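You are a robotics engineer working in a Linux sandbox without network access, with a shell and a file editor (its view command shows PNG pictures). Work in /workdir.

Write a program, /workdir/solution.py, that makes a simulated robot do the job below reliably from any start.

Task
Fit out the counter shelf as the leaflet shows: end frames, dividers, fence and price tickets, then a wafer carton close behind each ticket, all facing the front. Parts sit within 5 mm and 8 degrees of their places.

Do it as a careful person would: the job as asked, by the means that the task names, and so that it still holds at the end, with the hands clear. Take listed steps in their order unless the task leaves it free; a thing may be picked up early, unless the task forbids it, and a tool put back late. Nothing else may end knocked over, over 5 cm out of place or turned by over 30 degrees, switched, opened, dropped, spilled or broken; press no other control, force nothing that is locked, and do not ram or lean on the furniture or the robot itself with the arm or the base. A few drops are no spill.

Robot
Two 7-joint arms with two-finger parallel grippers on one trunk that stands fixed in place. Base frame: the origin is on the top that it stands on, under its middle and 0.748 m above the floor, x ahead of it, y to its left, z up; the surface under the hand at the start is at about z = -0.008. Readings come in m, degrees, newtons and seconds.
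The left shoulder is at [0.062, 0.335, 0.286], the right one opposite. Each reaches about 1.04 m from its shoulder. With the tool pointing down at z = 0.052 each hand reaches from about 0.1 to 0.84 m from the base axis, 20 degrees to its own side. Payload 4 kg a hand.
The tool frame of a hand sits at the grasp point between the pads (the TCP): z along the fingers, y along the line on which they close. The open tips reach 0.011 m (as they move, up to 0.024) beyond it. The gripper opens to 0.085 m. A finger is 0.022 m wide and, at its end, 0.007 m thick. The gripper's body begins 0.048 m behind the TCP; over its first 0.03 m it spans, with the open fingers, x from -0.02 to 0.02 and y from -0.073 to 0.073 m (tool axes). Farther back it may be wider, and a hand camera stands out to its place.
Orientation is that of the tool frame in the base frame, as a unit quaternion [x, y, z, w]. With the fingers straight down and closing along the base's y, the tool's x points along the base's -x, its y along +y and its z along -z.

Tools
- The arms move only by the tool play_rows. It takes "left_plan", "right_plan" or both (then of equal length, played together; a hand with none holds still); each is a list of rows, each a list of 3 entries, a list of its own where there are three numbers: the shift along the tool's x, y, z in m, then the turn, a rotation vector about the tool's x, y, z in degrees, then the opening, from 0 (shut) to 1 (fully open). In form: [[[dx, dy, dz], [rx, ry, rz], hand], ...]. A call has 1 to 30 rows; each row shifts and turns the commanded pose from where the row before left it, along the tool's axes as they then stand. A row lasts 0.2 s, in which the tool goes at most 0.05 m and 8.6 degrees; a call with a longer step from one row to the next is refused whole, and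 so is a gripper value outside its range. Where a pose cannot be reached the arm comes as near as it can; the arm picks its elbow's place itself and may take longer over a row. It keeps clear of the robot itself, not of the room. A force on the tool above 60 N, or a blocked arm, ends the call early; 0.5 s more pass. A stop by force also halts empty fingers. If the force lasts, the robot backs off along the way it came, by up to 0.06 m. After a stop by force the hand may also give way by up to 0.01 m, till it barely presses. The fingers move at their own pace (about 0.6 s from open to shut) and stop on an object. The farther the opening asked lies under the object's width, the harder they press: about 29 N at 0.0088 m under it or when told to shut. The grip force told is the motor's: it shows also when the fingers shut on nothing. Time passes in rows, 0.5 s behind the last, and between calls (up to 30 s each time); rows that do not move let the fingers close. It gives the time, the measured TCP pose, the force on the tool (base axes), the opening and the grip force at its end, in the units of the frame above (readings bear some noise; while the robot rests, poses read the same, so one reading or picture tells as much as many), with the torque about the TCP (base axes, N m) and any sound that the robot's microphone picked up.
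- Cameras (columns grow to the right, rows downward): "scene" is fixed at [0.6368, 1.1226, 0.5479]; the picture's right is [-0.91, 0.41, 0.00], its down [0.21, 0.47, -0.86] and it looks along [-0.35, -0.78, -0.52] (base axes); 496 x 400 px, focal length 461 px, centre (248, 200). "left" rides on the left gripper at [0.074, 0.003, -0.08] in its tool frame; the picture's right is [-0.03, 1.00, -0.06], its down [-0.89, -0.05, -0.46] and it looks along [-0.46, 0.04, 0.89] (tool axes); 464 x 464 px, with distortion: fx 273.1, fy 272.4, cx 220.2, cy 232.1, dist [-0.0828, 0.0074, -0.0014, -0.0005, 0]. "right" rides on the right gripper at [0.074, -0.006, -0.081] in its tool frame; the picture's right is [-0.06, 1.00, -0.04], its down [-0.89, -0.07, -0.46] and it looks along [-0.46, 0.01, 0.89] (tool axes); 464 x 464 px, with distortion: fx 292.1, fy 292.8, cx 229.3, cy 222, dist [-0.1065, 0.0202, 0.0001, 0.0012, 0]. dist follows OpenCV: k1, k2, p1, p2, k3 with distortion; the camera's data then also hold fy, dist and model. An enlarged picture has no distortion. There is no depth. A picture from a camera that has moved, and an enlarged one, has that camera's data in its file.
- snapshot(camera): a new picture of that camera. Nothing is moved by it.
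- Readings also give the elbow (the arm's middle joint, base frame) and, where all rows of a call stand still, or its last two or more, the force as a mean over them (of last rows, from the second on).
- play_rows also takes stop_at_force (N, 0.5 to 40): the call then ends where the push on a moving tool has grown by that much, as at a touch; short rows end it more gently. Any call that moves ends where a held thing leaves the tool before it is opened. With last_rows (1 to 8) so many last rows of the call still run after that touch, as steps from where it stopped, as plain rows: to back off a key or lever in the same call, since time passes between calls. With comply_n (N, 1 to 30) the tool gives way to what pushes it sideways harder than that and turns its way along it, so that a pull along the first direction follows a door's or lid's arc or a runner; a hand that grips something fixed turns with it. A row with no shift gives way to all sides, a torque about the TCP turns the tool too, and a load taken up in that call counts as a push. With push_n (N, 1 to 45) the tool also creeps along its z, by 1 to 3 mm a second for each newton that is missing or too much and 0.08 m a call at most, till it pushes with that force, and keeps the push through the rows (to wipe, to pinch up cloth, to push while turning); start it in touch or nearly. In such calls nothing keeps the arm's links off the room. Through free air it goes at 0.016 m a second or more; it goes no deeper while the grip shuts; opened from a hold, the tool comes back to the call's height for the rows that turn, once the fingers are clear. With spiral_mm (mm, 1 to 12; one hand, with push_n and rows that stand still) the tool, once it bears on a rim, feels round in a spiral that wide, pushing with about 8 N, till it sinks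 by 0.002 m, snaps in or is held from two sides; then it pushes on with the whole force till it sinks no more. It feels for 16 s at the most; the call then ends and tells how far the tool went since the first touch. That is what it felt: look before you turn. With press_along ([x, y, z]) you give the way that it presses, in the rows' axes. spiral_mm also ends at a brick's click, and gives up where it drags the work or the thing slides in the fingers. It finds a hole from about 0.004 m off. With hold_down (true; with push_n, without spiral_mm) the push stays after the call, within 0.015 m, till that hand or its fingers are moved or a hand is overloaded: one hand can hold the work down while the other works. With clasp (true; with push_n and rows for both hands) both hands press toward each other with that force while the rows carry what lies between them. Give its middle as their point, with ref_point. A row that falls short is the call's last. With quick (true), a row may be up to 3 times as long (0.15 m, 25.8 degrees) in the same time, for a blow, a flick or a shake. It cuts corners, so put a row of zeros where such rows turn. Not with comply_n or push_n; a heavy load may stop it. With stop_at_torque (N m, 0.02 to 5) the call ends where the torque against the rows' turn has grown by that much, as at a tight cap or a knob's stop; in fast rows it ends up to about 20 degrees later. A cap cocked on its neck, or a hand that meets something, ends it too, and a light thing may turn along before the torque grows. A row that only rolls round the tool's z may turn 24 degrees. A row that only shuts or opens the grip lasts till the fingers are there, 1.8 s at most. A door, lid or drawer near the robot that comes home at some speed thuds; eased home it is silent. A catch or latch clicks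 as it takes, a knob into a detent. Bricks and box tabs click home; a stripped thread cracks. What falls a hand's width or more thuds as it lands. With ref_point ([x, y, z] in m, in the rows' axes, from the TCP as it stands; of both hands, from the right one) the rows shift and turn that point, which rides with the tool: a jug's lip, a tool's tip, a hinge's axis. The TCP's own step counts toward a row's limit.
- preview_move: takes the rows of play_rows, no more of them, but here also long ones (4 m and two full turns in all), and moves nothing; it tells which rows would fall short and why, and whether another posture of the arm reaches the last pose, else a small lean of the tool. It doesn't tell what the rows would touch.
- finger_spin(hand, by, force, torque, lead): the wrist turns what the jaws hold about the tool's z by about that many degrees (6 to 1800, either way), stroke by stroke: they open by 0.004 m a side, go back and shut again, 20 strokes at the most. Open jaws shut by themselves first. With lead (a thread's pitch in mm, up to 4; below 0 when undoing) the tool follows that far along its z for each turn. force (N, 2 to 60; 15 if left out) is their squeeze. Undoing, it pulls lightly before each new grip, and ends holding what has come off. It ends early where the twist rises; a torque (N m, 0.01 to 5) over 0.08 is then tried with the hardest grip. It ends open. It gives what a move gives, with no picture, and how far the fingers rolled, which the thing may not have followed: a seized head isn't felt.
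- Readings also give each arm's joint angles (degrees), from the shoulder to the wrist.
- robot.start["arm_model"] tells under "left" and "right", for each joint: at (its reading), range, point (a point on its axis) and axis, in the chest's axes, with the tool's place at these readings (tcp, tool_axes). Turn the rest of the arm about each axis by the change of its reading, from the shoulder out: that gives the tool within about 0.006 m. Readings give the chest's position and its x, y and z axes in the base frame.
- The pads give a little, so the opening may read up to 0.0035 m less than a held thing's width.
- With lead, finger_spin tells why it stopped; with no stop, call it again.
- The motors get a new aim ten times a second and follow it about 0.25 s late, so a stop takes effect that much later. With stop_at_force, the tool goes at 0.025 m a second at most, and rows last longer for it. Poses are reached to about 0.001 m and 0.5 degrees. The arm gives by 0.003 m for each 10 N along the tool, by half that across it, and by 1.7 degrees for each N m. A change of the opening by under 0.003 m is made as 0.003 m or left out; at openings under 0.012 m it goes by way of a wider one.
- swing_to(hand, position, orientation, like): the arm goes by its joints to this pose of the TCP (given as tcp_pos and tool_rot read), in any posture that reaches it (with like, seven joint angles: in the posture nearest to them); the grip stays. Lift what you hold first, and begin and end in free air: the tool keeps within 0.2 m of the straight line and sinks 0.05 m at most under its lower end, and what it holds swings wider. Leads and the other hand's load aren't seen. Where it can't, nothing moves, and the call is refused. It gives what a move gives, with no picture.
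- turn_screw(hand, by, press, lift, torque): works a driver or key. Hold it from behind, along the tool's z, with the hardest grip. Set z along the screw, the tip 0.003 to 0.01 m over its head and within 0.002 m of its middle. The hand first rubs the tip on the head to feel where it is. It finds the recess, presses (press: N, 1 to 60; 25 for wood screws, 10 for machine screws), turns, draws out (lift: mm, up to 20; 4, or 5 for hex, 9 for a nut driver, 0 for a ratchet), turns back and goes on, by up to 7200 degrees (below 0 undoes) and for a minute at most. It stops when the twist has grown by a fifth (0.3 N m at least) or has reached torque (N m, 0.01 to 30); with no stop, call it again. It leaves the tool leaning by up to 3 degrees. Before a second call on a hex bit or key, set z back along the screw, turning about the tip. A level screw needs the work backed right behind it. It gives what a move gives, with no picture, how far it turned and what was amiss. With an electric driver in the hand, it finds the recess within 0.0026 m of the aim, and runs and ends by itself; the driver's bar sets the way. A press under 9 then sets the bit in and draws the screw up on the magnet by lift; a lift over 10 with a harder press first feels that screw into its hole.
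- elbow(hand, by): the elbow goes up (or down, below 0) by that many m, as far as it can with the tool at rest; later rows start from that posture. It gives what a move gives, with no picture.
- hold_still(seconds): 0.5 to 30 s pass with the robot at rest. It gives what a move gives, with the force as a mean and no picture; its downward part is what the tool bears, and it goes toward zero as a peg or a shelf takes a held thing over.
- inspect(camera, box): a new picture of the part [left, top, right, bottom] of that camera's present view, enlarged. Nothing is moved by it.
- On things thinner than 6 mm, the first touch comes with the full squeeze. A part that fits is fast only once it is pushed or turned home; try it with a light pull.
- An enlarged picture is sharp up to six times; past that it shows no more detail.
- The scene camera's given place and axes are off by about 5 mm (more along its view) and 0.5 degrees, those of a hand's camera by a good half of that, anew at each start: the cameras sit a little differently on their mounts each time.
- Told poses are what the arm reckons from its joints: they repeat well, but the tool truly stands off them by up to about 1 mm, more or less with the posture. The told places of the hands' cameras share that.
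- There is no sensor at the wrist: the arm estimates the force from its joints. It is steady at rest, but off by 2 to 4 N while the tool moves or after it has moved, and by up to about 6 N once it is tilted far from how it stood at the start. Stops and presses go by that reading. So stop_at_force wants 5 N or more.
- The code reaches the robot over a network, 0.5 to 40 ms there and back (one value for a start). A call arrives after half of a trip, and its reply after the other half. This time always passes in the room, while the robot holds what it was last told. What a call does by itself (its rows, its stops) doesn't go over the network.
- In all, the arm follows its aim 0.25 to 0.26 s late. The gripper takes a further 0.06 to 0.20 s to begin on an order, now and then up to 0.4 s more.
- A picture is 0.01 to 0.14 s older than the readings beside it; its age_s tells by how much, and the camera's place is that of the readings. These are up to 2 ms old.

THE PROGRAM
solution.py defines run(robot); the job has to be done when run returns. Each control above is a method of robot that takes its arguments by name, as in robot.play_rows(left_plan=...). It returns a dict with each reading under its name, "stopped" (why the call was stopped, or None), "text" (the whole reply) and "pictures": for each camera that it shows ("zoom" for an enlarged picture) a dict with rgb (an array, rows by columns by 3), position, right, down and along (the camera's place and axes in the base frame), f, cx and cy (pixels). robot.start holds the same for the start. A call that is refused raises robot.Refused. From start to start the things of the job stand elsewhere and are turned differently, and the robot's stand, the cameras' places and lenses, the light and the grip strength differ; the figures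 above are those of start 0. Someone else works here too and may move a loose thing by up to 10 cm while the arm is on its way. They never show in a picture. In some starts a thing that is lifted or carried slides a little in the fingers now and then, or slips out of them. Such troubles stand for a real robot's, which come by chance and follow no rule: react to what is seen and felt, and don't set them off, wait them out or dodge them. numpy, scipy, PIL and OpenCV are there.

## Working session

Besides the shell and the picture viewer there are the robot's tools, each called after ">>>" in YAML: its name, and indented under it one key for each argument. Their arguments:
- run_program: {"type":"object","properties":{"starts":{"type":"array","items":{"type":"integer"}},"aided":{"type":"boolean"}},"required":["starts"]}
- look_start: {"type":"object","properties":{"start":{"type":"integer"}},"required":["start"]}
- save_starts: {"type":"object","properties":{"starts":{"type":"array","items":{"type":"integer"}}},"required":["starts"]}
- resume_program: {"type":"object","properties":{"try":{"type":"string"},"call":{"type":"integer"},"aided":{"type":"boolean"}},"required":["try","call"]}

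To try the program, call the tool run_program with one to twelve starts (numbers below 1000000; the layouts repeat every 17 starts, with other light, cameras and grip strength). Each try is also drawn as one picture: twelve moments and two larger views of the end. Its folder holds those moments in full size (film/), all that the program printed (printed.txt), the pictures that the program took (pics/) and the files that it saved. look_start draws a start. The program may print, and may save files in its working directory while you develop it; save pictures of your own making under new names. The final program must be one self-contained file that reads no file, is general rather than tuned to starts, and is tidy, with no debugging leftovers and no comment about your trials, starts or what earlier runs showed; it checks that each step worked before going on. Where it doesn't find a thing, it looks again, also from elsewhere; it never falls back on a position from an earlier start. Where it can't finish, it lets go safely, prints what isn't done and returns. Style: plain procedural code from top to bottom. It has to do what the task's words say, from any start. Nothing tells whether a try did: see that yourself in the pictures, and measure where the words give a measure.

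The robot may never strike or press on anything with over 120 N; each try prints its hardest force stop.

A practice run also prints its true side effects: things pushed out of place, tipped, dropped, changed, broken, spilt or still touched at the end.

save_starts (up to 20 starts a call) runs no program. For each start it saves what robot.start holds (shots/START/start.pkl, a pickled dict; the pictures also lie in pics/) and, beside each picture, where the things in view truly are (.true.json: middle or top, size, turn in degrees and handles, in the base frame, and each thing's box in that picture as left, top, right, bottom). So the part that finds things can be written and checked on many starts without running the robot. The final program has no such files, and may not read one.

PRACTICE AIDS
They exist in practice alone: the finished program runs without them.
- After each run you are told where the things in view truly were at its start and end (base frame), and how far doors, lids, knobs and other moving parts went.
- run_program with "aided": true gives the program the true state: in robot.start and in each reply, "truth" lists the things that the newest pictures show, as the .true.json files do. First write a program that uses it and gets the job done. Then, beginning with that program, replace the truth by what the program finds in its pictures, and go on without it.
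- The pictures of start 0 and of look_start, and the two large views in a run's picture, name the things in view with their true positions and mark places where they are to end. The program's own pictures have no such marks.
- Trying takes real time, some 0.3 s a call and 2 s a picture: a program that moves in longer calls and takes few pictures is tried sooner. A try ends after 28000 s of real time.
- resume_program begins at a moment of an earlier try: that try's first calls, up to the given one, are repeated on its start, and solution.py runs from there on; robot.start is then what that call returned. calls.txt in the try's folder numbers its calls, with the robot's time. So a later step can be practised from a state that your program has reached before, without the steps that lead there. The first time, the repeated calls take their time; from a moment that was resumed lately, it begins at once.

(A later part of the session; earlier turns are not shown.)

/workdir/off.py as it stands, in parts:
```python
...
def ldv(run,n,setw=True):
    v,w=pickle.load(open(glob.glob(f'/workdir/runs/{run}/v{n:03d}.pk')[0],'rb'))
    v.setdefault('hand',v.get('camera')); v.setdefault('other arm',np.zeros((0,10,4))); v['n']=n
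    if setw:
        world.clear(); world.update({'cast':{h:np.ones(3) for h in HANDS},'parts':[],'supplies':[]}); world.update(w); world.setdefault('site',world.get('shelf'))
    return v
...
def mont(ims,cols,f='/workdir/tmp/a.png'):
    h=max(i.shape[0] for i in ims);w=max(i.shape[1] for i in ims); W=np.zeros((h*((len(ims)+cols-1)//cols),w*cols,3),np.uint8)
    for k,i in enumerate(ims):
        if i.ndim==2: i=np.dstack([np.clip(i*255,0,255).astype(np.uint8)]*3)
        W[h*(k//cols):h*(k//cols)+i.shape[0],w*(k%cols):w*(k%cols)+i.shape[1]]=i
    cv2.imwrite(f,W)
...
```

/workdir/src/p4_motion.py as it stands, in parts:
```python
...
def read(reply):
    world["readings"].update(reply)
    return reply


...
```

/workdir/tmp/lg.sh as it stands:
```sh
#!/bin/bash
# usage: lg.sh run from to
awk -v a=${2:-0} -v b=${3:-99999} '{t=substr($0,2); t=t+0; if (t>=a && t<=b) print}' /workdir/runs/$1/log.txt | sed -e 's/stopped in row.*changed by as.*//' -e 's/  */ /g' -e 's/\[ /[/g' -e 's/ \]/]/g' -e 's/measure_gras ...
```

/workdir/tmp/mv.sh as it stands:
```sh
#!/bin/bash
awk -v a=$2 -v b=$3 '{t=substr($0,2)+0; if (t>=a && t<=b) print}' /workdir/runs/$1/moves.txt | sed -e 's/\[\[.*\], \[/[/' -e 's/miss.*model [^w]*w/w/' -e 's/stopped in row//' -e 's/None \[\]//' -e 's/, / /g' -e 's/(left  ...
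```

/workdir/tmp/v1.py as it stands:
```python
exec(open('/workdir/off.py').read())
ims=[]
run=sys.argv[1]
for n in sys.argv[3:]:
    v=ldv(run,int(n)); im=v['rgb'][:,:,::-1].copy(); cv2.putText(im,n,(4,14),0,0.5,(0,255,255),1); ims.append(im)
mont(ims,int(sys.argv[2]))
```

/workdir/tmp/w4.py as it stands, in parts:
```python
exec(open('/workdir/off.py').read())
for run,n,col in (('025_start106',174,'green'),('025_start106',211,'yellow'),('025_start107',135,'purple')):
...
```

View /workdir/tmp/a.png

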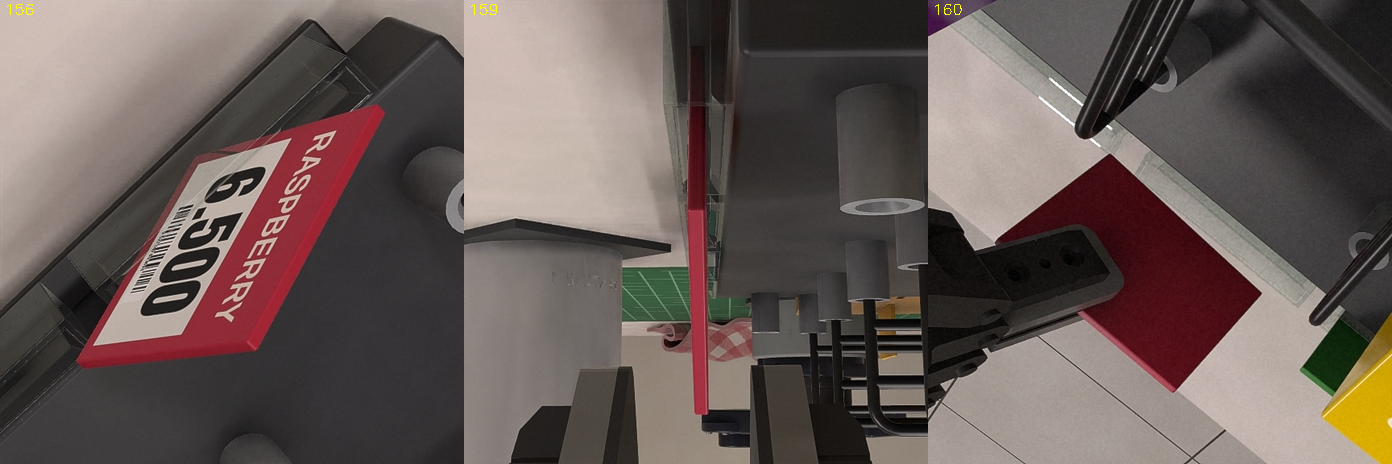

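```bash
cd /workdir; sed -n '/^def shelf_is_gone/,/^def shelf_drift/p' src/p3_vision.py; sed -n '/^def print_misfit/,$p' src/p3_vision.py; grep -A3 "SHELF GONE" runs/02[78]*/log.txt | grep genexpr | cut -c6-18,42-110 | head -12; tmp/lg.sh 029_start2001 780 905 | cut -c1-130;  python3 tmp/v1.py 029_start2001 4 129 130 131 133 134 135 136 137
```

```text
def shelf_is_gone(views):
    """Whether the shelf's sockets fail to show where they should be in plain view."""
    ring = RIM_OUTER * np.array([turn("z", angle)[:3, 0] for angle in range(0, 360, 30)])
    rims = carry(world["shelf"], world["scale"] * (SOCKETS[:, None] + ring)).reshape(-1, 3)
    due = 0
    for view in views:
        covered = screened(camera_pose(view)[:3, 3], rims, np.vstack([scenery(), view["other arm"]]))
        covered |= sample(picture_map(view, "hidden"), project(view, rims)) > 0
        due += (covered.reshape(len(SOCKETS), -1).mean(1) < 0.3).sum()
    return sum(len(find_rims(view, 0.003)[0]) for view in views) < (due - 2) / 8


def shelf_drift(views):
def print_misfit(part, pose, views):
    """How badly the bands of print on a box at this pose agree with the pictures."""
    heights = np.linspace(0.07, 0.93, 44)
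    x, z = np.meshgrid(np.linspace(-0.41, 0.41, 50), heights)
    solids, misfit = scenery(without=part), 0.0
    for side, view in itertools.product((-1, 1), views):
        points = carry(pose, np.stack([x, 0 * x + side / 2, z], -1) * size_of(part["kind"]))
        eye, pixels = camera_pose(view)[:3, 3], project(view, points)
        covered = screened(eye, points.reshape(-1, 3), np.vstack([solids, view["other arm"]])).reshape(x.shape)
        seen = maximum_filter1d((covered + sample(picture_map(view, "hidden"), pixels)).max(1), 7) == 0
        face = np.log(15 + np.dstack([sample(view["rgb"][..., i] * 1.0, pixels) for i in range(3)]))
        fine, coarse = (cv2.GaussianBlur(face, (0, 0), sigmaX=sigma, sigmaY=1.2) for sigma in (1, 5))
        busy = np.clip(np.log2(length(fine - coarse).mean(1) / 0.025 + 1e-6) / 3, 0, 1)
        tone = fine.mean((1, 2))
        light = np.clip((tone - gaussian_filter1d(tone * seen, 6) / gaussian_filter1d(seen + 1e-6, 6)) / 0.1, -1, 1)
        busy_print, light_print = (np.interp(10 * heights, range(1, 10), row) for row in PRINTS[part["kind"], side])
        facing = side * pose[:3, 1] @ unit(eye - points.mean((0, 1)))
        misfit += np.clip(2.5 * facing - 0.4, 0, 1) * (seen * ((busy - busy_print) ** 2 + (light - light_print) ** 2 / 3)).mean()
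    return misfit
027_start202/  fit fs:<genexpr>  m 0.00 s 0.00 [-0.  0.  0.] [-0. -0. -0.] TRUE [-
027_start202/  fit fs:<genexpr>  m 0.77 s 0.84 [-1.4  1.5  0.6] [ 0.1 -0.1 -0.1] T
027_start204/  fit fs:<genexpr>  m 1.00 s 0.16 [-1.6 -1.1  0.6] [ 0.   0.  -1.1] T
027_start204/  fit fs:<genexpr>  m 0.97 s 0.16 [ 0.7 -0.   0. ] [-0.3  0.  -0.5] T
027_start204/  fit fs:<genexpr>  m 0.98 s 0.16 [ 0.4 -0.2  0. ] [-0.5  0.1 -0.6] T
027_start206/ fit fs:<genexpr>  m 0.94 s 0.65 [-0.2 -0.  -0.5] [-0.1  0.1  0. ] TR
027_start206/ fit fs:<genexpr>  m 0.00 s 0.00 [ 0.  0. -0.] [0. 0. 0.] TRUE [ 0.7 
027_start206/ fit fs:<genexpr>  m 0.72 s 0.56 [1.5 0.2 0. ] [ 0.4  0.1 -0.1] TRUE 
027_start208/fit fs:<genexpr>  m 0.57 s 0.77 [-3.3  0.   0.9] [-2.8 -0.   0.3] TRU
027_start208/fit fs:<genexpr>  m 0.38 s 0.21 [-0.6 -2.1 -0.4] [-0.  -0.1 -0.5] TRU
027_start208/fit fs:<genexpr>  m 0.64 s 0.66 [-0.6  2.1  0.4] [-3.1  0.1  0.9] TRU
028_start208/ fit fs:<genexpr>  m 1.00 s 0.46 [-0.5 -1.5  1. ] [-1.6  0.   0.1] TR
[780.2 v122] INJECT drop at row 7 of 17 [162. -19. 178.]
[781.4 v122] PRINT The purple ticket: dropped.
[781.4 v122] PRINT The purple ticket slipped out of the fingers.
[781.4 v122] search_for purple ticket 
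[806.7 v128] fit fs:search_for m 0.00 s 1.00 [0.4 3.5 -0.3] [-3.6 -0. -0.5] TRUE [88.3 -10.1 -29.3] yaw -103 tilt 90/4
[806.7 v128] fit fs:search_for m 0.00 s 0.63 [-0.8 2.8 -0.1] [-2.9 -0.1 -0.9] TRUE [163.3 -7.9 -29.4] yaw -102 tilt 90/3
[806.7 v128] examine purple ticket 
[828.0 v131] fit examine m 1.00 s 1.00 [-0.1 -0.7 0.4] [0.7 0.2 -0.7] TRUE [0.5 1.4 0.3] yaw -179 tilt 90/90
[828.0 v131] fit fl:examine m 1.00 s 1.00 [0.1 -0.3 -0.1] [0. 0.1 0.] TRUE [0.5 1.7 0.4] yaw -179 tilt 90/90
[828.0 v131] take purple ticket 
[838.6 v132] fit take m 0.99 s 0.98 [0. 0.1 1.3] [-0. 0.3 -0.] TRUE [0.4 1.6 -0.9] yaw -179 tilt 90/90
[842.0 v132] stop right take short [-1.8 -1.4 -7.7] F [1.6, 0.1, 1.8] 
[847.4 v132] took right [22. 13. 0.] depth 0.0 w 0.0567/0.0568 39.3
[847.4 v132] hand_over purple ticket right [186. 61. 197.]
[886.2 v135] fit mg m 0.72 s 0.76 [3. 1.7 3.3] [1.5 0.7 0.] TRUE [-1.1 1. -2.2] yaw -179 tilt 125/57
[886.2 v135] take purple ticket right
```

View /workdir/tmp/a.png

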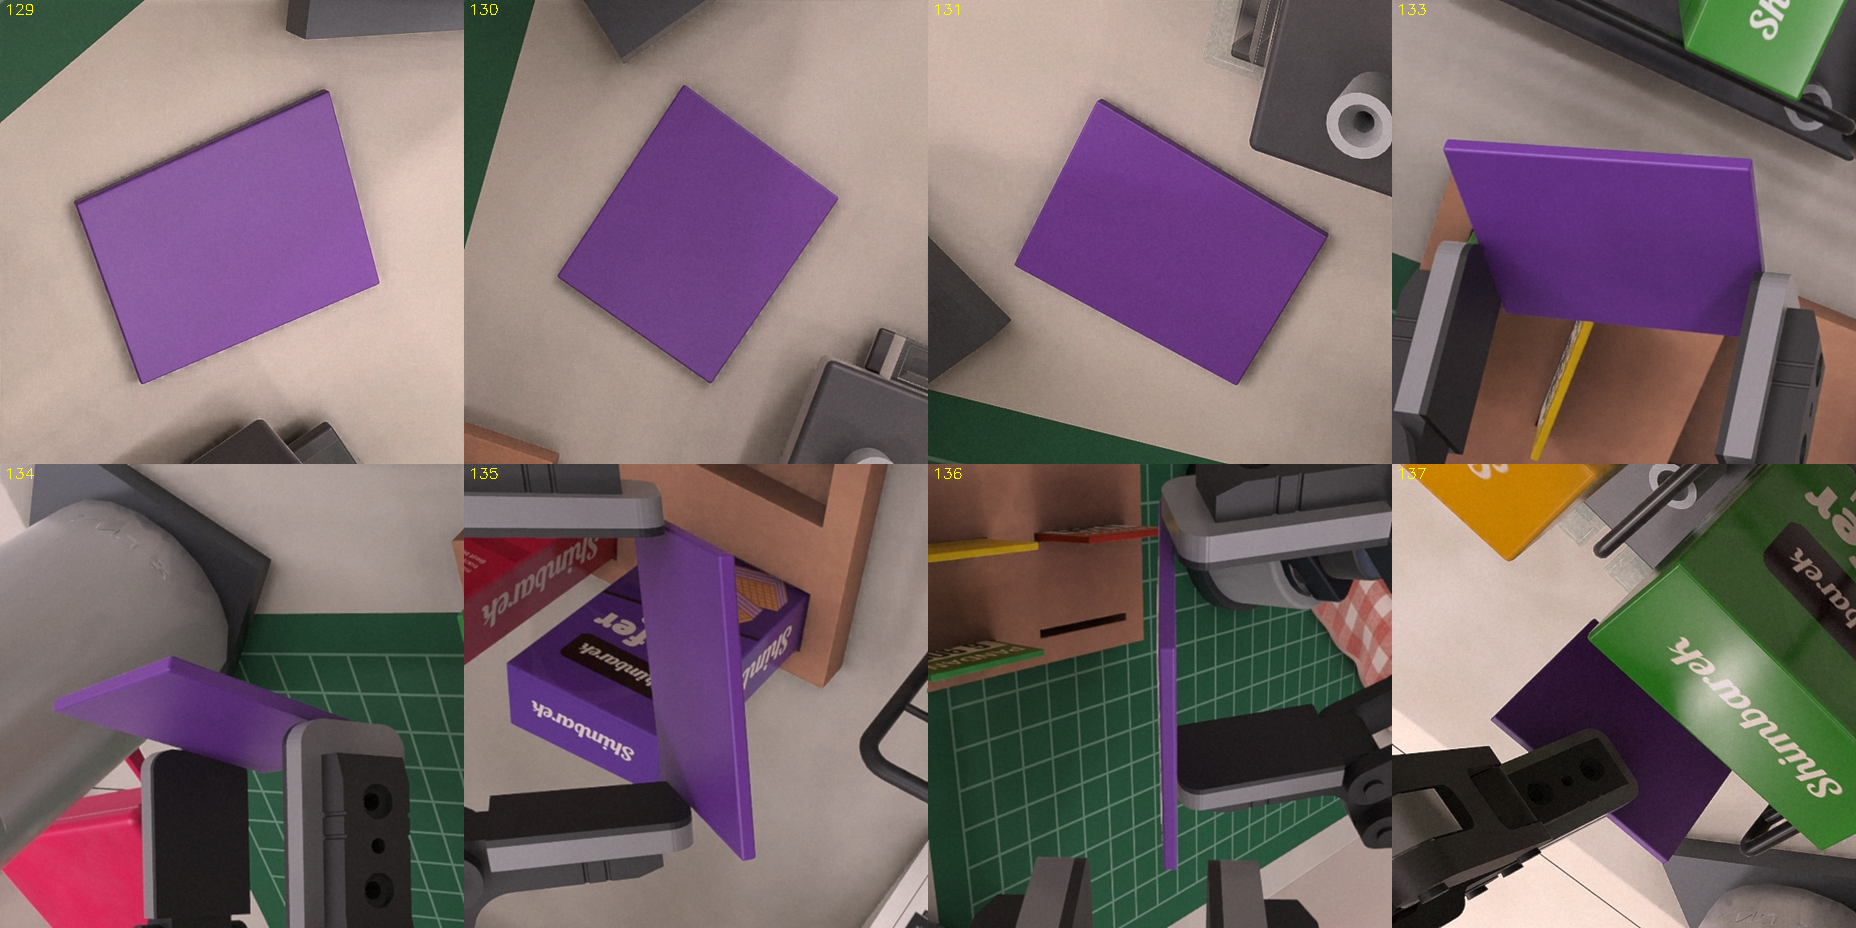

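```bash
cd /workdir; python3 tmp/tr.py 029_start2005 | grep -E "shelf|insert|block"; tmp/lg.sh 029_start2005 740 900 | grep -v "  fit\| fit " | cut -c1-150 | head -30; tmp/lg.sh 029_start2005 320 500 | grep -v " fit \|drift\|closed" | cut -c1-100 | tr '\n' ';'
```

```text
   v111-112(632s) insert [-10, -11, 0] yaw+3 tilt0
[749.4 v118] take yellow carton left
[768.8 v119] closed in 6.4 s, under 1.2, read 0.2, F 1.8
[772.8 v119] took right [60. -33. 0.] depth 0.028 w 0.0304/0.0306 2.2
[772.8 v119] set_down yellow carton right [40. 69. 31.]
[789.5 v123] drift [5, 3] (([-0. , -0.2]), -0.0)
[796.4 v129] drift [5, 1] (([-0. , -0.2]), -0.08)
[801.0 v131] slide 0.09
[812.9 v131] stop right slide_insert short [-0.4 -0.4 -10.2] F [0.0, 1.0, 1.9] 
[815.3 v131] stop right slide_insert short [0.1 0.3 -10.3] F [-0.8, -1.0, 1.2] 
[817.9 v131] stop right slide_insert short [-0.1 -0.7 -9.9] F [-1.8, 0.8, 1.3] 
[820.2 v131] stop right slide_insert short [-0.3 0.7 -10.1] F [-1.5, -0.1, 0.8] 
[822.6 v131] stop right slide_insert short [-0.3 -0.5 -10.1] F [-1.7, 0.3, 1.4] 
[825.9 v131] PRINT Held up: the delivery insert did not slide.
[825.9 v131] slide 0.09
[841.7 v131] stop right slide_insert short [-0. -0.5 -10.] F [-1.6, 0.0, 2.4] 
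[844.1 v131] stop right slide_insert short [-0. -0.1 -10.2] F [-0.8, 0.1, 0.5] 
[846.5 v131] stop right slide_insert short [0.2 -0.5 -10.1] F [-0.6, -0.4, 1.8] 
[848.8 v131] stop right slide_insert short [-0.1 -0.1 -9.9] F [-1.6, 0.7, 1.9] 
[851.2 v131] stop right slide_insert short [0.6 -0.2 -10.1] F [-2.0, 0.5, 2.0] 
[854.5 v131] PRINT Held up: the delivery insert did not slide.
[854.5 v131] slide 0.09
[863.0 v131] stop right slide_insert short [-0.4 -0.1 -10.] F [-1.2, 1.3, 0.9] 
[865.5 v131] stop right slide_insert short [0.4 -0.2 -10.] F [-0.1, 0.2, 1.2] 
[867.8 v131] stop right slide_insert short [-0.4 0.7 -10.1] F [-1.8, 0.6, 0.5] 
[870.2 v131] stop right slide_insert short [-0.8 -0.6 -10.] F [-1.7, 1.3, 1.3] 
[872.7 v131] stop right slide_insert short [0.2 0.2 -10.3] F [-0.8, 0.7, 0.7] 
[875.9 v131] PRINT Held up: the delivery insert did not slide.
[875.9 v131] take purple ticket 
[897.2 v132] took left [50. -0. 0.] depth 0.017 w 0.0032/0.0031 27.7
[897.2 v132] set_down purple ticket left [-119. -55. 8.]
[324.6 v62] took left [51. 10. -0.] depth 0.028 w 0.0038/0.0041 28.7;[324.6 v62] set_down divider left [80. 51. 31.];[345.1 v70] take red carton ;[371.5 v71] took right [50. -0. -0.] depth 0.028 w 0.0304/0.0306 2.2;[371.5 v71] set_down red carton right [119. 69. 31.];[399.0 v83] examine red carton ;[417.0 v86] take red carton ;[439.2 v87] took right [45. -0. -0.] depth 0.028 w 0.0304/0.0306 2.1;[439.2 v87] set_down red carton right [119. 69. 31.];[463.4 v99] take yellow carton ;[490.2 v100] took left [-133. 10. -0.] depth 0.028 w 0.0304/0.0306 2.3;[490.2 v100] set_down yellow carton left [-119. 69. 31.];[494.8 v100] INJECT drop at row 3 of 32 [233. 70. 191.];[495.9 v100] PRINT The yellow carton: dropped.;[495.9 v101] PRINT The yellow carton slipped out of the fingers.;[495.9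 v101] search_for yellow carton ;
```

```bash
cd /workdir; tmp/lg.sh 029_start2005 392 418 | grep "fit" | cut -c1-120; cat > tmp/v3.py <<'E'
exec(open('/workdir/off.py').read())
ims=[]
for a in sys.argv[2:]:
    run,n=a.split(':'); run=run.replace('_','_start')
    v=ldv(run,int(n)); im=cv2.resize(v['rgb'][:,:,::-1].copy(),(380,380),interpolation=cv2.INTER_AREA); cv2.putText(im,a,(4,14),0,0.5,(0,255,255),1); ims.append(im)
mont(ims,int(sys.argv[1]))
E
grep -h "drag [a-z]" runs/029_start2002/log.txt runs/029_start1003/log.txt runs/029_start2006/log.txt | grep -v stop| awk '{printf "%s %s;", $1,$2}'; python3 tmp/v3.py 4 029_2002:138 029_2002:156 029_2002:166 029_2002:184 029_1003:145 029_1003:163 029_2006:215 029_2006:233
```

```text
[392.8 v77] fit mg m 0.85 s 0.44 [0.1 -0.1 -0.2] [-0. 0.1 0.1] TRUE [1.7 1.1 1.6] yaw 0 tilt 1/0
[394.4 v79] fit mg m 0.88 s 0.45 [0.6 0.1 0.1] [0.1 -0.6 -0.] TRUE [1. 0.4 1.4] yaw 0 tilt 1/1
[399.0 v83] fit fs:set_down m 0.94 s 0.94 [2.5 3.6 -0.3] [-0. 0. 0.2] TRUE [0.3 -0.7 0.8] yaw 0 tilt 0/0
[417.0 v86] fit examine m 1.00 s 1.00 [2.6 2.6 0.3] [-0.7 0.3 0.3] TRUE [0.3 0.3 0.1] yaw 0 tilt 0/1
[417.0 v86] fit fs:examine m 1.00 s 1.00 [0.2 0.5 0.5] [-0. 0. 0.] TRUE [-0. -0.5 -0.] yaw 0 tilt 0/0
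[732.3 v139];[780.1 v142];[811.1 v145];[858.1 v148];[877.6 v151];[896.9 v154];[916.1 v157];[1065.1 v173];[1085.8 v176];[1105.8 v179];[1126.3 v182];[1147.3 v185];[1166.9 v188];[1186.8 v191];[473.5 v76];[560.8 v88];[931.4 v146];[959.8 v149];[988.2 v152];[1019.0 v155];[1050.1 v158];[1078.8 v161];[1108.6 v164];[706.2 v123];[1113.5 v176];[1407.2 v216];[1429.0 v219];[1469.4 v222];[1509.5 v225];[1556.6 v228];[1599.9 v231];
```

View /workdir/tmp/a.png

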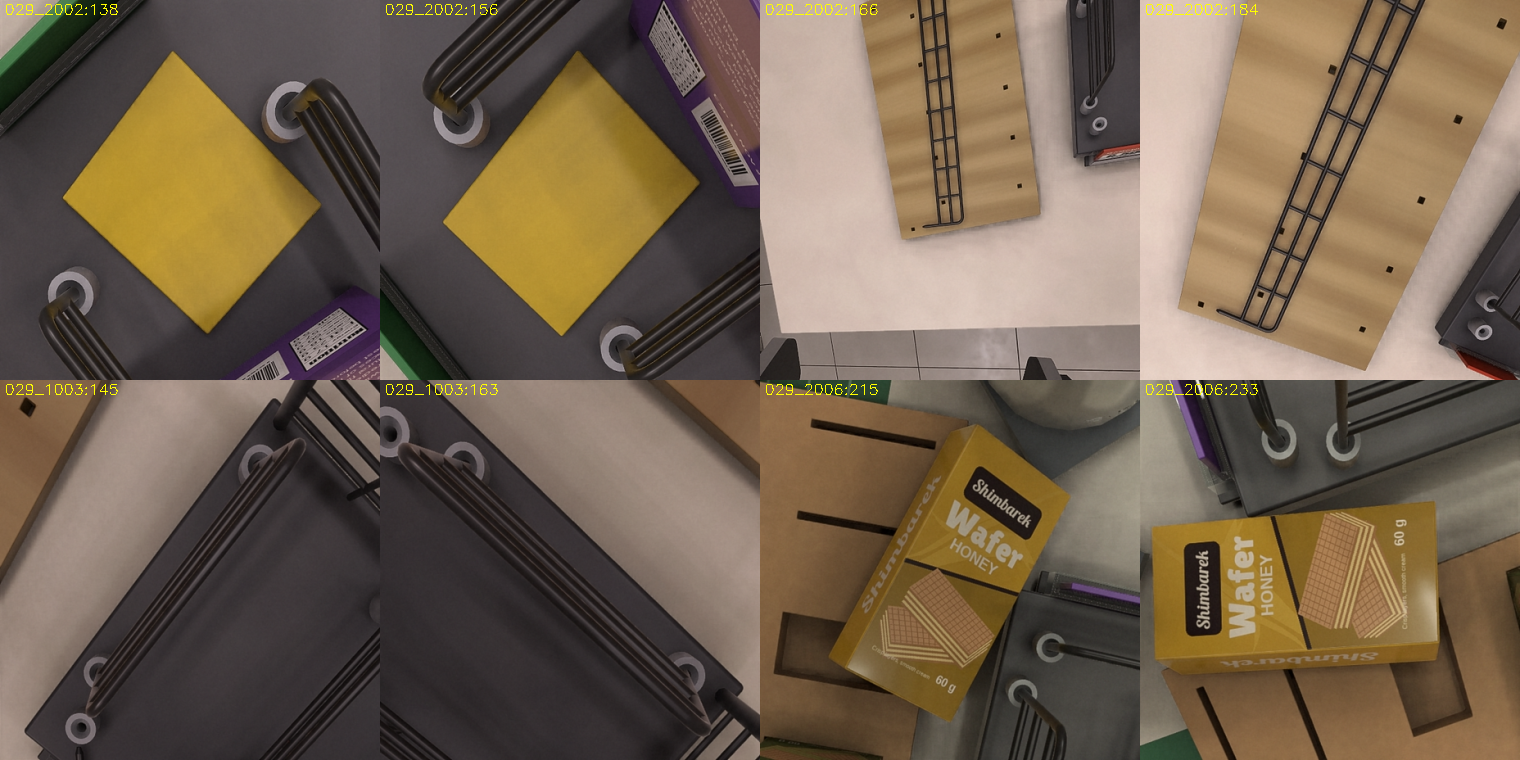

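```bash
cd /workdir; cat off.py | head -30; cat tmp/t2.py; cat tmp/w1.py | head -20; tmp/lg.sh 029_start1003 800 935 | grep -v "look_\|PRINT" | cut -c1-120
```

```text
import os; os.environ["OPENBLAS_NUM_THREADS"]="1"
import glob,pickle,sys,time
for f in sorted(glob.glob('/workdir/src/p[0-9]_*.py')): exec(compile(open(f).read(),f,'exec'))
np.set_printoptions(precision=4,suppress=True,linewidth=170)
def ldv(run,n,setw=True):
    v,w=pickle.load(open(glob.glob(f'/workdir/runs/{run}/v{n:03d}.pk')[0],'rb'))
    v.setdefault('hand',v.get('camera')); v.setdefault('other arm',np.zeros((0,10,4))); v['n']=n
    if setw:
        world.clear(); world.update({'cast':{h:np.ones(3) for h in HANDS},'parts':[],'supplies':[]}); world.update(w); world.setdefault('site',world.get('shelf'))
    return v
def draw(v,polys,k=2,im=None,col=(0,255,255),hid=False):
    if im is None:
        im=v['rgb'][:,:,::-1].copy()
        if hid: im[picture_map(v,'hidden')>0,0]=150
        im=cv2.resize(im,None,fx=k,fy=k,interpolation=cv2.INTER_CUBIC); cv2.putText(im,str(v.get('n')),(4,14),0,0.5,(0,255,255),1)
    for P in polys:
        uv=(project(v,np.atleast_2d(P))+0.5)*k-0.5
        if len(uv)==1: cv2.circle(im,tuple(np.round(uv[0]*16).astype(int)),8,col,-1,cv2.LINE_AA,4)
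        else: cv2.polylines(im,[np.round(np.clip(uv,-1e4,1e4)*16).astype(np.int32)],False,col,1,cv2.LINE_AA,4)
    return im
def lines(kind,pose):
    if kind in BARS: return [carry(pose,beads(a,b,0.02)) for a,b,_ in wires_of(kind)]
    B=corners(size_of(kind)); s=size_of(kind)
    return [carry(pose,beads(B[i],B[j],0.02)) for i,j in itertools.combinations(range(8),2) if i^j in(1,2,4)]+[carry(pose,np.array([(-.15,-.5,.8),(0,-.5,1),(.15,-.5,.8)])*s)]
def mont(ims,cols,f='/workdir/tmp/a.png'):
    h=max(i.shape[0] for i in ims);w=max(i.shape[1] for i in ims); W=np.zeros((h*((len(ims)+cols-1)//cols),w*cols,3),np.uint8)
    for k,i in enumerate(ims):
        if i.ndim==2: i=np.dstack([np.clip(i*255,0,255).astype(np.uint8)]*3)
        W[h*(k//cols):h*(k//cols)+i.shape[0],w*(k%cols):w*(k%cols)+i.shape[1]]=i
    cv2.imwrite(f,W)
exec(open('/workdir/off.py').read())
ldv(sys.argv[1],int(sys.argv[2])); p=[p for p in world['parts'] if not stands_upright(p['pose'])][0] if len(sys.argv)<4 else world['parts'][int(sys.argv[3])]; p['failures']=[]
P=p['pose']; print(name_of(p),(inverse(world['shelf'])@middle_of(p['kind'],P))[:3].round(3))
G=grasps_of(p['kind']); A=awkwardness(p,P,G); on=routes(p)[2]; print('finite',np.isfinite(A).sum(1)); S=scenery(p); rows=[]
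for g in G:
    T=P@g['tool']
    if -T[2,2]>0.5: rows.append((round(1000*gap(carry(T,hand_body(g['opening'])[1]),S),1),round(1000*g['width']),g['depth'],(1000*g['handle'][:3,3]).round().tolist(),hand_numbers(T)[3:].round().tolist(),A[:,g['number']].round(1).tolist(),[np.isfinite(on[i,g['number']]) or exchange(p,h,g,on) is not None for i,h in enumerate(HANDS) if np.isfinite(A[i,g['number']])]))
for r in sorted(rows,reverse=True)[:14]: print(*r)
exec(open('/workdir/off.py').read())
import collections
def sethand(h,nums,w=None):
    P=hand_pose(*nums); r=world['readings']; r[h+'_tcp_pos']=P[:3,3]; r[h+'_tool_rot']=Rotation.from_matrix(P[:3,:3]).as_quat(); a=posture(h,P)
    if a: r[h+'_elbow']=a[0]; r[h+'_joint angles']=[0]*6+[a[1]*(1 if h=='right' else -1)]
    if w is not None: r[h+'_grip_width']=w
def why(hand,poses,solids,other_arm):
    points,start=load_points(hand),tool_pose(hand)
    tight=min(0.001,*(gap(carry(pose,points),solids)-0.001 for pose in (start,poses[-1])))
    all_solids,reached=np.vstack([solids,back_room()]),None
    for pose in steps_through(hand,poses,step=0.015):
        arm=posture(hand,pose); where='S' if np.allclose(pose[:2],start[:2],atol=1e-5) else 'G' if np.allclose(pose[:2],poses[-1][:2],atol=1e-5) else 'm' 
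        if where=='m': where='s' if length((pose-start)[:2,3])<0.04 else 'g' if length((pose-poses[-1])[:2,3])<0.04 else 'm'
        if reached and (arm is None or abs(arm[1]-reached[1])>60): return where+' posture'
        reached=arm; ne=where in 'SG'
        if gap(carry(pose,points),solids if ne else all_solids)<(tight if ne else 0.018): return where+' gap%d'%distances(carry(pose,points),all_solids).min(1).argmin()
        fe=min(length((pose-end)[:2,3]) for end in (start,poses[-1]))
        if arm and elbow_room(pose,arm[0],points,other_arm)<min(0.005+fe/3,0.035): return where+' arm'
    return 'ok'
def report(h,goal):
[800.5 v127] INJECT drop at row 12 of 20 [50. 34. 133.]
[801.7 v127] search_for divider 
[841.8 v133] fit fs:search_for m 0.21 s 0.92 [-1.3 -0.6 -0.] [0.9 -0.1 0.2] TRUE [1.2 74.1 -0.2] yaw 179 tilt 4/1
[841.8 v133] examine divider 
[870.3 v136] fit examine m 0.93 s 0.93 [1. 2.3 0.2] [-1.7 -0.5 -0.1] TRUE [-0.7 -5.1 -0.1] yaw 0 tilt 89/86
[870.3 v136] fit fl:examine m 0.94 s 0.97 [-0.4 -2.8 0.3] [0. 0.1 0.] TRUE [-0.7 -2.3 -0.7] yaw 0 tilt 89/90
[870.3 v136] take divider 
[881.9 v137] fit take m 0.97 s 0.97 [-1.3 1. -0.2] [0. 0.6 0.] TRUE [0.7 -3.3 -0.5] yaw 0 tilt 89/90
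[885.1 v137] stop left take short [-0.9 0.3 -8.5] F [0.4, -2.0, 1.2] 
[888.1 v137] stop left <genexpr> short [-3.9 3.4 4.] F [1.3, -1.2, -1.3] stopped in row 3 (left hand): the held thing le
[888.1 v137] search_for divider 
[914.7 v143] examine divider 
[931.4 v146] fit examine m 0.80 s 0.84 [0.2 -2.3 -6.2] [2.3 -1.1 0.2] TRUE [-0.4 69.2 -33.] yaw 0 tilt 0/4
[931.4 v146] fit fs:examine m 0.77 s 0.77 [-0.1 -0.8 0.2] [-6.8 0.3 -0.] TRUE [-0.4 72.3 9.4] yaw 0 tilt 0/7
[931.4 v146] take divider 
[931.4 v146] drag divider 
[931.4 v146] examine divider 
```

```bash
cd /workdir; timeout 250 python3 tmp/t2.py 029_start2002 173 9; timeout 250 python3 tmp/t2.py 029_start2006 231 11
```

```text
fence [[-0.012 -0.013  1.    -0.309]
 [-1.    -0.003 -0.012  0.073]
 [ 0.003 -1.    -0.013  0.019]]
finite [2 0]
2.2 32 0.0 [24.0, 0.0, 39.0] [130.0, -0.0, -1.0] [3.0, inf] [True]
2.2 32 0.0 [24.0, 0.0, 39.0] [-50.0, 0.0, 1.0] [inf, inf] []
2.1 32 0.0 [12.0, 0.0, 39.0] [130.0, -0.0, -1.0] [3.1, inf] [True]
2.1 32 0.0 [12.0, 0.0, 39.0] [-50.0, 0.0, 1.0] [inf, inf] []
2.1 32 0.0 [0.0, 0.0, 39.0] [130.0, -0.0, -1.0] [inf, inf] []
2.1 32 0.0 [0.0, 0.0, 39.0] [-50.0, 0.0, 1.0] [inf, inf] []
2.1 32 0.0 [-12.0, 0.0, 39.0] [130.0, -0.0, -1.0] [inf, inf] []
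2.1 32 0.0 [-12.0, 0.0, 39.0] [-50.0, 0.0, 1.0] [inf, inf] []
2.0 32 0.0 [-24.0, 0.0, 39.0] [130.0, -0.0, -1.0] [inf, inf] []
2.0 32 0.0 [-24.0, 0.0, 39.0] [-50.0, 0.0, 1.0] [inf, inf] []
-0.3 32 0.0 [24.0, 0.0, 39.0] [130.0, 13.0, -1.0] [inf, inf] []
-0.3 32 0.0 [24.0, 0.0, 39.0] [130.0, -13.0, -1.0] [inf, inf] []
-0.3 32 0.0 [24.0, 0.0, 39.0] [-50.0, 13.0, 1.0] [inf, inf] []
-0.3 32 0.0 [24.0, 0.0, 39.0] [-50.0, -13.0, 1.0] [inf, inf] []
yellow carton [[-0.943  0.15  -0.296  0.206]
 [ 0.3    0.002 -0.954 -0.044]
 [-0.143 -0.989 -0.047  0.033]]
finite [0 0]
1.7 58 0.02 [0.0, -14.0, 104.0] [-62.0, 17.0, -8.0] [inf, inf] []
0.5 58 0.02 [0.0, -14.0, 38.0] [-62.0, -3.0, -8.0] [inf, inf] []
0.0 58 0.02 [0.0, -14.0, 16.0] [118.0, 13.0, 8.0] [inf, inf] []
0.0 58 0.02 [0.0, -14.0, 16.0] [-62.0, -13.0, -8.0] [inf, inf] []
-0.1 58 0.028 [0.0, -14.0, 38.0] [118.0, -7.0, 8.0] [inf, inf] []
-0.3 58 0.02 [0.0, -14.0, 38.0] [118.0, -7.0, 8.0] [inf, inf] []
-0.4 58 0.02 [0.0, -14.0, 82.0] [118.0, -25.0, 8.0] [inf, inf] []
-0.4 58 0.02 [0.0, -14.0, 82.0] [118.0, -33.0, 8.0] [inf, inf] []
-0.6 58 0.028 [0.0, -14.0, 82.0] [118.0, -33.0, 8.0] [inf, inf] []
-0.9 58 0.02 [0.0, -14.0, 60.0] [118.0, -17.0, 8.0] [inf, inf] []
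-0.9 58 0.02 [0.0, -14.0, 60.0] [-62.0, -3.0, -8.0] [inf, inf] []
-1.0 58 0.02 [0.0, -14.0, 16.0] [118.0, 3.0, 8.0] [inf, inf] []
-1.0 58 0.02 [0.0, -14.0, 16.0] [-62.0, -3.0, -8.0] [inf, inf] []
-1.1 58 0.028 [0.0, -14.0, 38.0] [-62.0, -13.0, -8.0] [inf, inf] []
```

```bash
cd /workdir; sed -n '/^def edge_profiles/,/^def print_misfit/p' src/p3_vision.py; tmp/mv.sh 029_start2002 733 860 | grep -v "w 0.08\|SWING"; tmp/lg.sh 029_start2002 730 860 | grep "fit examine" | cut -c1-120
```

```text
def edge_profiles(part, pose, view, solids, offsets):
    """The visible outline in the base frame, how much like the part's edge the picture is at these
    offsets across it, and the share of the outline that is visible."""
    eye = camera_pose(view)[:3, 3]
    points, outward = outline(part["kind"], carry(inverse(pose), eye), pose[2, :3])
    points, outward = carry(pose, points), outward @ pose[:3, :3].T
    seen = sample(picture_map(view, "hidden"), project(view, points)) == 0
    seen &= ~screened(eye, points, np.vstack([solids, view["other arm"]]))
    points, outward = points[seen], outward[seen]
    pixels = project(view, points[:, None] + outward[:, None] * offsets[:, None])
    blur = max(0.7 * length(pose[:3, 3] - eye) / view["focal"][0], 0.0003) / (offsets[1] - offsets[0])
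    profiles = sample(picture_map(view, part["colour"]), pixels)
    drop = np.maximum(-3 * blur * gaussian_filter1d(profiles, blur, axis=1, order=1, mode="nearest"), 0)
    likeness = drop / (drop + 0.1)
    likeness[sample(picture_map(view, "hidden"), pixels) > 0] = 0.15
    return points, outward, likeness, seen.sum() / max(len(seen), 1)


def polish(part, pose, views, leeway, pivot=None, rounds=5):
    """Fit a part's outline to the pictures. The leeway is three shifts and three turns in the pivot's axes.

    Returns the pose, the share of the visible outline that lies on an edge, and the share that is visible.
    """
    pivot = middle_of(part["kind"], pose) if pivot is None else pivot
    leeway = np.r_[leeway[:3], np.radians(leeway[3:])] + 1e-9
    solids = scenery(without=part)
    step, moved = 0.0002, np.zeros(6)
    offsets = step * np.arange(-110, 111)
    for spread in (*0.5 ** np.arange(rounds), 0):
        now = pivot @ nudge(moved)
        sights = [edge_profiles(part, now @ inverse(pivot) @ pose, view, solids, offsets) for view in views]
        points, outward, likeness = (np.vstack([sight[i] for sight in sights]) for i in range(3))
        if len(points) < 12:
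            return pose, 0.0, 0.0
        outward = outward @ now[:3, :3]
        levers = np.hstack([outward, np.cross(carry(inverse(now), points), outward)]) / step
        starts = np.arange(len(points)) * len(offsets)
        best = np.zeros(6)
        for width in spread * 0.6 ** np.arange(5 if spread else 0):
            slack = 0.25 * width * length(levers * leeway).mean()
            widened = gaussian_filter1d(maximum_filter1d(likeness, 1 + 2 * int(slack), axis=1), 0.5 + slack, axis=1)
            trials = best + width * leeway * np.vstack([np.zeros(6), chance.normal(size=(600, 6))])
            places = np.clip(trials @ levers.T + len(offsets) / 2, 0, len(offsets) - 1).astype(int)
            scores = widened.ravel()[places + starts].mean(1) - 0.002 * (((moved + trials) / leeway) ** 2).sum(1)
            best = trials[scores.argmax()]
        moved += best
    on_edge = likeness[:, np.abs(offsets) < 0.0007].max(1) > 0.4
    return now @ inverse(pivot) @ pose, on_edge.mean(), np.mean([sight[3] for sight in sights])


def fit_standing(part, pose, views):
    """Polish the pose of a part that stands on the floor of its seat, where a thin one may lean a little."""
    twist = 0.15 / size_of(part["kind"])[0]
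    if part["kind"] != "carton":
        return polish(part, pose, views, (0.003, 0.002, 0.001, 3, twist / 4, twist), pivot=pose @ shift(z=0.01), rounds=4)
    return polish(part, stood_up(part, pose), views, (0.003, 0.003, 0.0005, 0, 0, twist), rounds=4)


def fit_lying(part, pose, views):
    """Polish the pose of a part that lies flat on the side that is now most nearly down."""
    middle = middle_of(part["kind"], pose)
    axis = max(np.vstack([middle[:3, :3].T, -middle[:3, :3].T]), key=lambda each: each[2])
    pivot = shift(*middle[:3, 3])
    level = about(pivot, nudge([0, 0, 0, *unit(np.cross(axis, UP)) * np.arccos(min(axis[2], 1))]))
    return polish(part, level @ pose, views, (0.003, 0.003, 0.003, 0, 0, 0.15 / max(size_of(part["kind"]))), pivot, rounds=4)


def traces(view, colour, level):
    """The pixels that may lie on a wire, or on the edge of a face of this colour."""
    image = cv2.GaussianBlur(picture_map(view, colour), (0, 0), 0.7)
    patch = cv2.getStructuringElement(cv2.MORPH_ELLIPSE, (1 + 2 * int(view["focal"][0] / 45),) * 2)
    cross = cv2.getStructuringElement(cv2.MORPH_CROSS, (3, 3))
    if colour == "dark":
        return cv2.dilate(cv2.morphologyEx(image, cv2.MORPH_TOPHAT, patch), cross) > level
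    return cv2.morphologyEx(image, cv2.MORPH_GRADIENT, np.ones((3, 3), np.uint8)) > level


def carve(part, views, middle, heights, level):
    """The points of free space round middle that lie on such traces in most of the pictures."""
    pitch = 0.0025
    ticks = np.arange(-0.24, 0.24, pitch)
    layer = np.stack(np.meshgrid(ticks + middle[0], ticks + middle[1], [world["counter"]]), -1).reshape(-1, 3)
    verdicts = [np.where(picture_map(view, "hidden") > 0, 0, 2.0 * traces(view, part["colour"], level) - 1)
                for view in views]
    solids, cloud = scenery(without=part), []
    for height in np.arange(*heights, pitch):
        points, hits, misses = layer + height * UP, np.zeros(len(layer)), np.zeros(len(layer))
        for view, verdict in zip(views, verdicts):
            columns, rows = np.clip(project(view, points) + 0.5, 0, len(verdict) - 1).astype(int).T
            hits, misses = hits + (verdict[rows, columns] > 0), misses + (verdict[rows, columns] < 0)
            alive = misses <= len(views) // (5 if part["kind"] in BARS else 3)
            points, hits, misses = points[alive], hits[alive], misses[alive]
        points = points[hits >= 3 + (misses > 0)]
        cloud.append(points[distances(points, solids).min(0) > 0.0025])
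    return np.vstack(cloud)


def nestle(kind, model, cloud, upright):
    """Different poses of the part at which these of its points lie within the cloud, the best first."""
    tree, count = cKDTree(cloud), 1000
    model = model[chance.choice(len(model), 48, replace=False)] - size_of(kind)[2] / 2 * UP
    turns = Rotation.from_quat(chance.normal(size=(count, 4)) * ((0, 0, 1, 1) if upright else 1)).as_matrix()
    middles = cloud[chance.integers(len(cloud), size=count)] - turns @ model.mean(0)
    if upright:
        middles[:, 2] = world["counter"] + SUPPLY_FLOOR + size_of(kind)[2] / 2
    free = np.array([1, 1, 0 if upright else 1])
    for radius in np.geomspace(0.03, 0.004, 16):
        points = model @ turns.transpose(0, 2, 1) + middles[:, None]
        misses, nearest = tree.query(points, eps=0.3, distance_upper_bound=3 * radius)
        weights = (1e-9 + 1 / (1 + (misses / radius) ** 2))[..., None]
        weights /= weights.sum(1, keepdims=True)
        targets = points + (cloud[nearest % len(cloud)] - points) * free
        source, target = (weights * points).sum(1), (weights * targets).sum(1)
        overlap = ((targets - target[:, None]) * weights * free).transpose(0, 2, 1) @ ((points - source[:, None]) * free)
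        left, _, right = np.linalg.svd(overlap + np.diag(1.0 - free) + 1e-7 * np.eye(3))
        left[:, :, 2] *= np.linalg.det(left @ right)[:, None]
        turns = left @ right @ turns
        middles = (left @ right @ (middles - source)[..., None])[..., 0] + target
    underside = (kind not in BARS) & (turns[:, 2] @ model.mean(0) < 0)
    poses, taken = [], []
    for i in np.argsort(np.clip(misses, 0.002, 0.006).mean(1) + underside)[:300]:
        if all(other.query(points[i])[0].max() > 0.008 for other in taken):
            pose = shift(*middles[i])
            pose[:3, :3] = turns[i]
            poses.append(pose @ shift(z=-size_of(kind)[2] / 2))
            taken.append(cKDTree(carry(poses[-1], part_body(kind)[1])))
    return poses


def detect(part, views, middle, upright):
    """The pose of a part somewhere round middle, or None. Upright means as it stands in the supply."""
    kind, heights = part["kind"], (0.002, 0.2)
    leeway = (0.004, 0.004, 0.001, 3, 0.3, 4) if upright else (0.005, 0.005, 0.005, 8, 6, 6)
    if kind == "fence":
        leeway = (*leeway[:4], leeway[4] / 3, leeway[5] / 3)
    if kind in BARS:
        models = [part_body(kind)[1]]
    elif upright:
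        models, heights = [np.vstack(face_edges(kind, UP))], SUPPLY_FLOOR + size_of(kind)[2] + np.array([-0.002, 0.003])
    else:
        models = [np.vstack(face_edges(kind, normal)) for normal in np.eye(3)[kind == "ticket":]]
    best, found = 0.0, None
    for level in (0.17, 0.12, 0.24, 0.08):
        cloud = carve(part, views, middle, heights, level)
        for model in models if len(cloud) > 30 else []:
            for pose in nestle(kind, model, cloud, upright)[:5]:
                pose, match, seen = polish(part, pose, views, leeway, rounds=3)
                inside = distances(carry(pose, part_body(kind)[1]), scenery(without=part)).min(0) < 0.001
                score = match * min(1, 0.6 + seen) - inside.mean()
                if score > best:
                    best, found = score, pose
        if best > 0.8:
            break
    return found if best > 0.6 else None


def print_misfit(part, pose, views):
[739.7 v139] l [0.339 0.237 0.235 -179.656 -0.115 -0.0]] w 0.0 17.2 F [1.3 -1.1 1.4] 
[750.7 v139] l [0.332 0.386 0.085 120.828 39.493 -0.0]] w 0.0 17.4 F [0.1 -1.4 -0.4] 
[753.0 v139] l [[0.345 0.364 0.06 120.828 39.493 -0.0]] w 0.0 16.4 F [0.7 0.1 0.5] 
[754.2 v139] l [[0.345 0.364 0.046 120.828 39.493 -0.0]] w 0.0 13.8 F [0.1 0.8 3.3]  3 : the force on the tool changed by as much 
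[755.0 v139] l [[0.346 0.365 0.053 120.791 39.625 -0.065]] w 0.0 11.4 F [0.4 0.3 5.9] 
[756.1 v139] l [[0.35 0.357 0.054 113.434 39.719 -0.118]] w 0.0 11.4 F [0.6 0.3 3.1] 
[757.6 v139] l [[0.345 0.369 0.07 113.74 39.38 0.266]] w 0.0 17.0 F [1.9 -1.8 -0.9] 
[759.6 v139] l [[0.345 0.369 0.199 113.74 39.38 0.266]] w 0.0 17.2 F [0.8 -1.5 0.9] 
[818.9 v145] l [0.342 0.228 0.236 -179.542 0.229 0.001]] w 0.0 17.2 F [-0.2 -1.4 0.3] 
[829.6 v145] l [0.337 0.377 0.084 109.068 39.941 -0.0]] w 0.0 17.3 F [2.1 -1.0 0.1] 
[831.9 v145] l [[0.345 0.353 0.059 109.068 39.941 -0.0]] w 0.0 16.8 F [2.1 -1.2 0.7] 
[833.1 v145] l [[0.345 0.353 0.045 109.068 39.941 -0.0]] w 0.0 11.2 F [1.6 -1.3 1.5]  3 : the force on the tool changed by as much
[833.8 v145] l [[0.346 0.353 0.053 108.951 39.473 -0.033]] w 0.0 10.7 F [1.3 -1.4 3.4] 
[837.3 v145] l [[0.348 0.351 0.055 126.809 39.561 -0.096]] w 0.0 10.7 F [1.4 -1.0 7.4] 
[839.0 v145] l [[0.34 0.361 0.07 126.936 39.852 -0.031]] w 0.0 17.1 F [0.9 -0.9 1.7] 
[841.0 v145] l [[0.34 0.362 0.199 127.045 39.642 0.118]] w 0.0 17.2 F [2.0 -0.8 0.4] 
[732.3 v139] fit examine m 0.98 s 0.91 [-0. -0.5 0.6] [0.4 0.2 0.1] TRUE [-0.3 1.2 0.6] yaw -179 tilt 90/90
[780.1 v142] fit examine m 0.97 s 0.88 [1. -0.2 -0.1] [-0.9 2.8 0.] TRUE [-0. 1.4 1.1] yaw -179 tilt 90/89
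[811.1 v145] fit examine m 0.97 s 0.86 [-0.2 -0.4 0.2] [0. 0. 0.2] TRUE [0.3 1.6 0.9] yaw 179 tilt 90/90
[858.1 v148] fit examine m 0.96 s 0.76 [0.9 0.5 -2.3] [1.7 -14.4 -0.6] TRUE [-0.1 0.9 0.7] yaw 179 tilt 90/92
```

```bash
cd /workdir; tmp/lg.sh 029_start2002 1330 1700 | grep -v "look_\|closed\|PRINT" | cut -c1-125; python3 tmp/v3.py 4 029_2002:217 029_2002:221 029_2002:224 029_2002:225
```

```text
[1347.7 v215] fit examine m 1.00 s 0.95 [-0.2 0.1 0.3] [0.5 0.1 0.2] TRUE [-1. 0.1 -0.6] yaw 0 tilt 105/106
[1347.7 v215] fit fl:examine m 0.62 s 0.94 [-0.4 3.7 -2.9] [0. -1.2 -0.] TRUE [-0.5 -3.5 2.3] yaw 1 tilt 105/90
[1347.7 v215] take yellow carton 
[1358.4 v216] fit take m 1.00 s 0.86 [-0.3 -0.3 1.9] [0. 0.2 0.] TRUE [-0.6 0.4 -2.6] yaw 0 tilt 105/106
[1374.6 v216] took left [-50. 12. -1.] depth 0.02 w 0.0557/0.0556 1.5
[1374.6 v216] hand_over yellow carton left [6. 37. 192.]
[1404.4 v219] fit mg m 0.94 s 0.63 [-0.8 1.1 -1.9] [2.4 0.7 1.4] TRUE [0.3 -1.1 -0.1] yaw 0 tilt 74/74
[1404.4 v219] take yellow carton left
[1415.9 v219] ELBOW right [0.3268, -0.293, 0.6091] [0.2602, -0.2381, 0.6451] [-1. 0.5 0.4] None
[1419.9 v220] fit take m 1.00 s 0.64 [-1.2 0.5 -1.] [-0. 0. -0.] TRUE [2.3 -2. 0.4] yaw 0 tilt 74/74
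[1430.2 v220] took right [34. -17. 52.] depth 0.028 w 0.0275/0.0278 1.5
[1430.2 v220] set_down yellow carton right [-36. 2. 28.]
[1465.9 v222] fit mg m 0.12 s 0.60 [-0.1 -0. 12.4] [-0. 2.9 -0.1] TRUE [-2.2 0.7 -4.3] yaw 0 tilt 38/3
[1470.8 v223] fit mg m 0.15 s 0.30 [-27. 0.9 7.1] [1.3 22.5 1.2] TRUE [30.1 -0. 65.3] yaw -176 tilt 38/113
[1470.8 v223] fit mg m 0.14 s 0.39 [-30.5 1. 8.8] [0.7 22.8 0.3] TRUE [41.3 -0.3 46.4] yaw -4 tilt 38/83
[1470.8 v223] fit mg m 0.96 s 0.65 [15.9 1. 19.] [1. 7. -1.1] TRUE [-0.6 -0.5 -0.9] yaw 0 tilt 38/37
[1470.8 v223] fit mg m 0.18 s 0.55 [-13.4 0.8 17.3] [0.6 19.3 -0.4] TRUE [13.2 -0.3 -4.9] yaw 0 tilt 38/19
[1470.8 v223] fit mg m 0.10 s 0.41 [17.7 1.5 7.5] [0.9 -13. 0.1] TRUE [-39.2 -0.8 10.2] yaw 0 tilt 38/43
[1470.8 v223] fit mg m 0.22 s 0.54 [-6.8 -1.1 -9.8] [-0.4 -5.6 -0.3] TRUE [-30.5 1.3 31.9] yaw 0 tilt 38/66
[1470.8 v223] fit mg m 0.16 s 0.40 [-0.2 0.2 5.6] [0.5 -13.5 0.6] TRUE [-41.4 1.1 41.9] yaw -178 tilt 38/103
[1470.8 v223] hand_over yellow carton right [-78. 16. 252.]
[1502.2 v226] fit mg m 0.47 s 0.64 [-11.3 -0.5 2.1] [-0.9 -8.5 0.3] TRUE [-29.1 -1.7 -13.9] yaw 0 tilt 32/58
[1502.2 v226] hand_over yellow carton right [19. 34. 252.]
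[1527.4 v229] fit mg m 0.46 s 0.64 [-10.8 -0.7 2.2] [-0.4 -5.5 -0.5] TRUE [-29.7 -1.2 -14.6] yaw 0 tilt 35/54
[1527.4 v229] hand_over yellow carton right [32. 16. 252.]
[1560.5 v232] fit mg m 0.85 s 0.52 [-12.9 0.3 18.7] [-1.6 -5.2 0.] TRUE [-30.2 -1.2 -31.5] yaw 1 tilt 35/54
[1560.5 v232] take yellow carton right
[1586.8 v233] fit take m 1.00 s 0.35 [-0.2 -1. -0.1] [0.7 -0. 0.] TRUE [-29.9 -0.7 -31.2] yaw 1 tilt 35/54
[1597.3 v233] took left [90. 25. 0.] depth 0.028 w 0.0275/0.0278 1.0
[1597.3 v233] hand_over yellow carton left [29. 39. 243.]
[1626.0 v236] fit mg m 0.25 s 0.62 [-23. 0.9 -11.3] [2.2 -31. -9.1] TRUE [-25.5 -5.6 -26.4] yaw 21 tilt 37/66
[1626.0 v236] hand_over yellow carton left [38. 25. 243.]
[1654.4 v239] fit mg m 0.32 s 0.64 [-10.2 -0.7 -7.5] [2.6 -15.3 1.2] TRUE [-31.5 -0.7 -32.5] yaw -1 tilt 37/50
[1654.4 v239] hand_over yellow carton left [-72. 25. 243.]
[1690.0 v242] fit mg m 0.27 s 0.68 [-13.5 3.6 -8.1] [-2.6 -19.7 -0.2] TRUE [-30.9 -1.9 -30.9] yaw 0 tilt 37/55
[1690.0 v243] fit mg m 0.00 s 0.00 [0. 0. 0.] [0. 0. -0.] TRUE [-32.2 0.2 -47.5] yaw 0 tilt 37/35
[1690.0 v243] take green carton 
```

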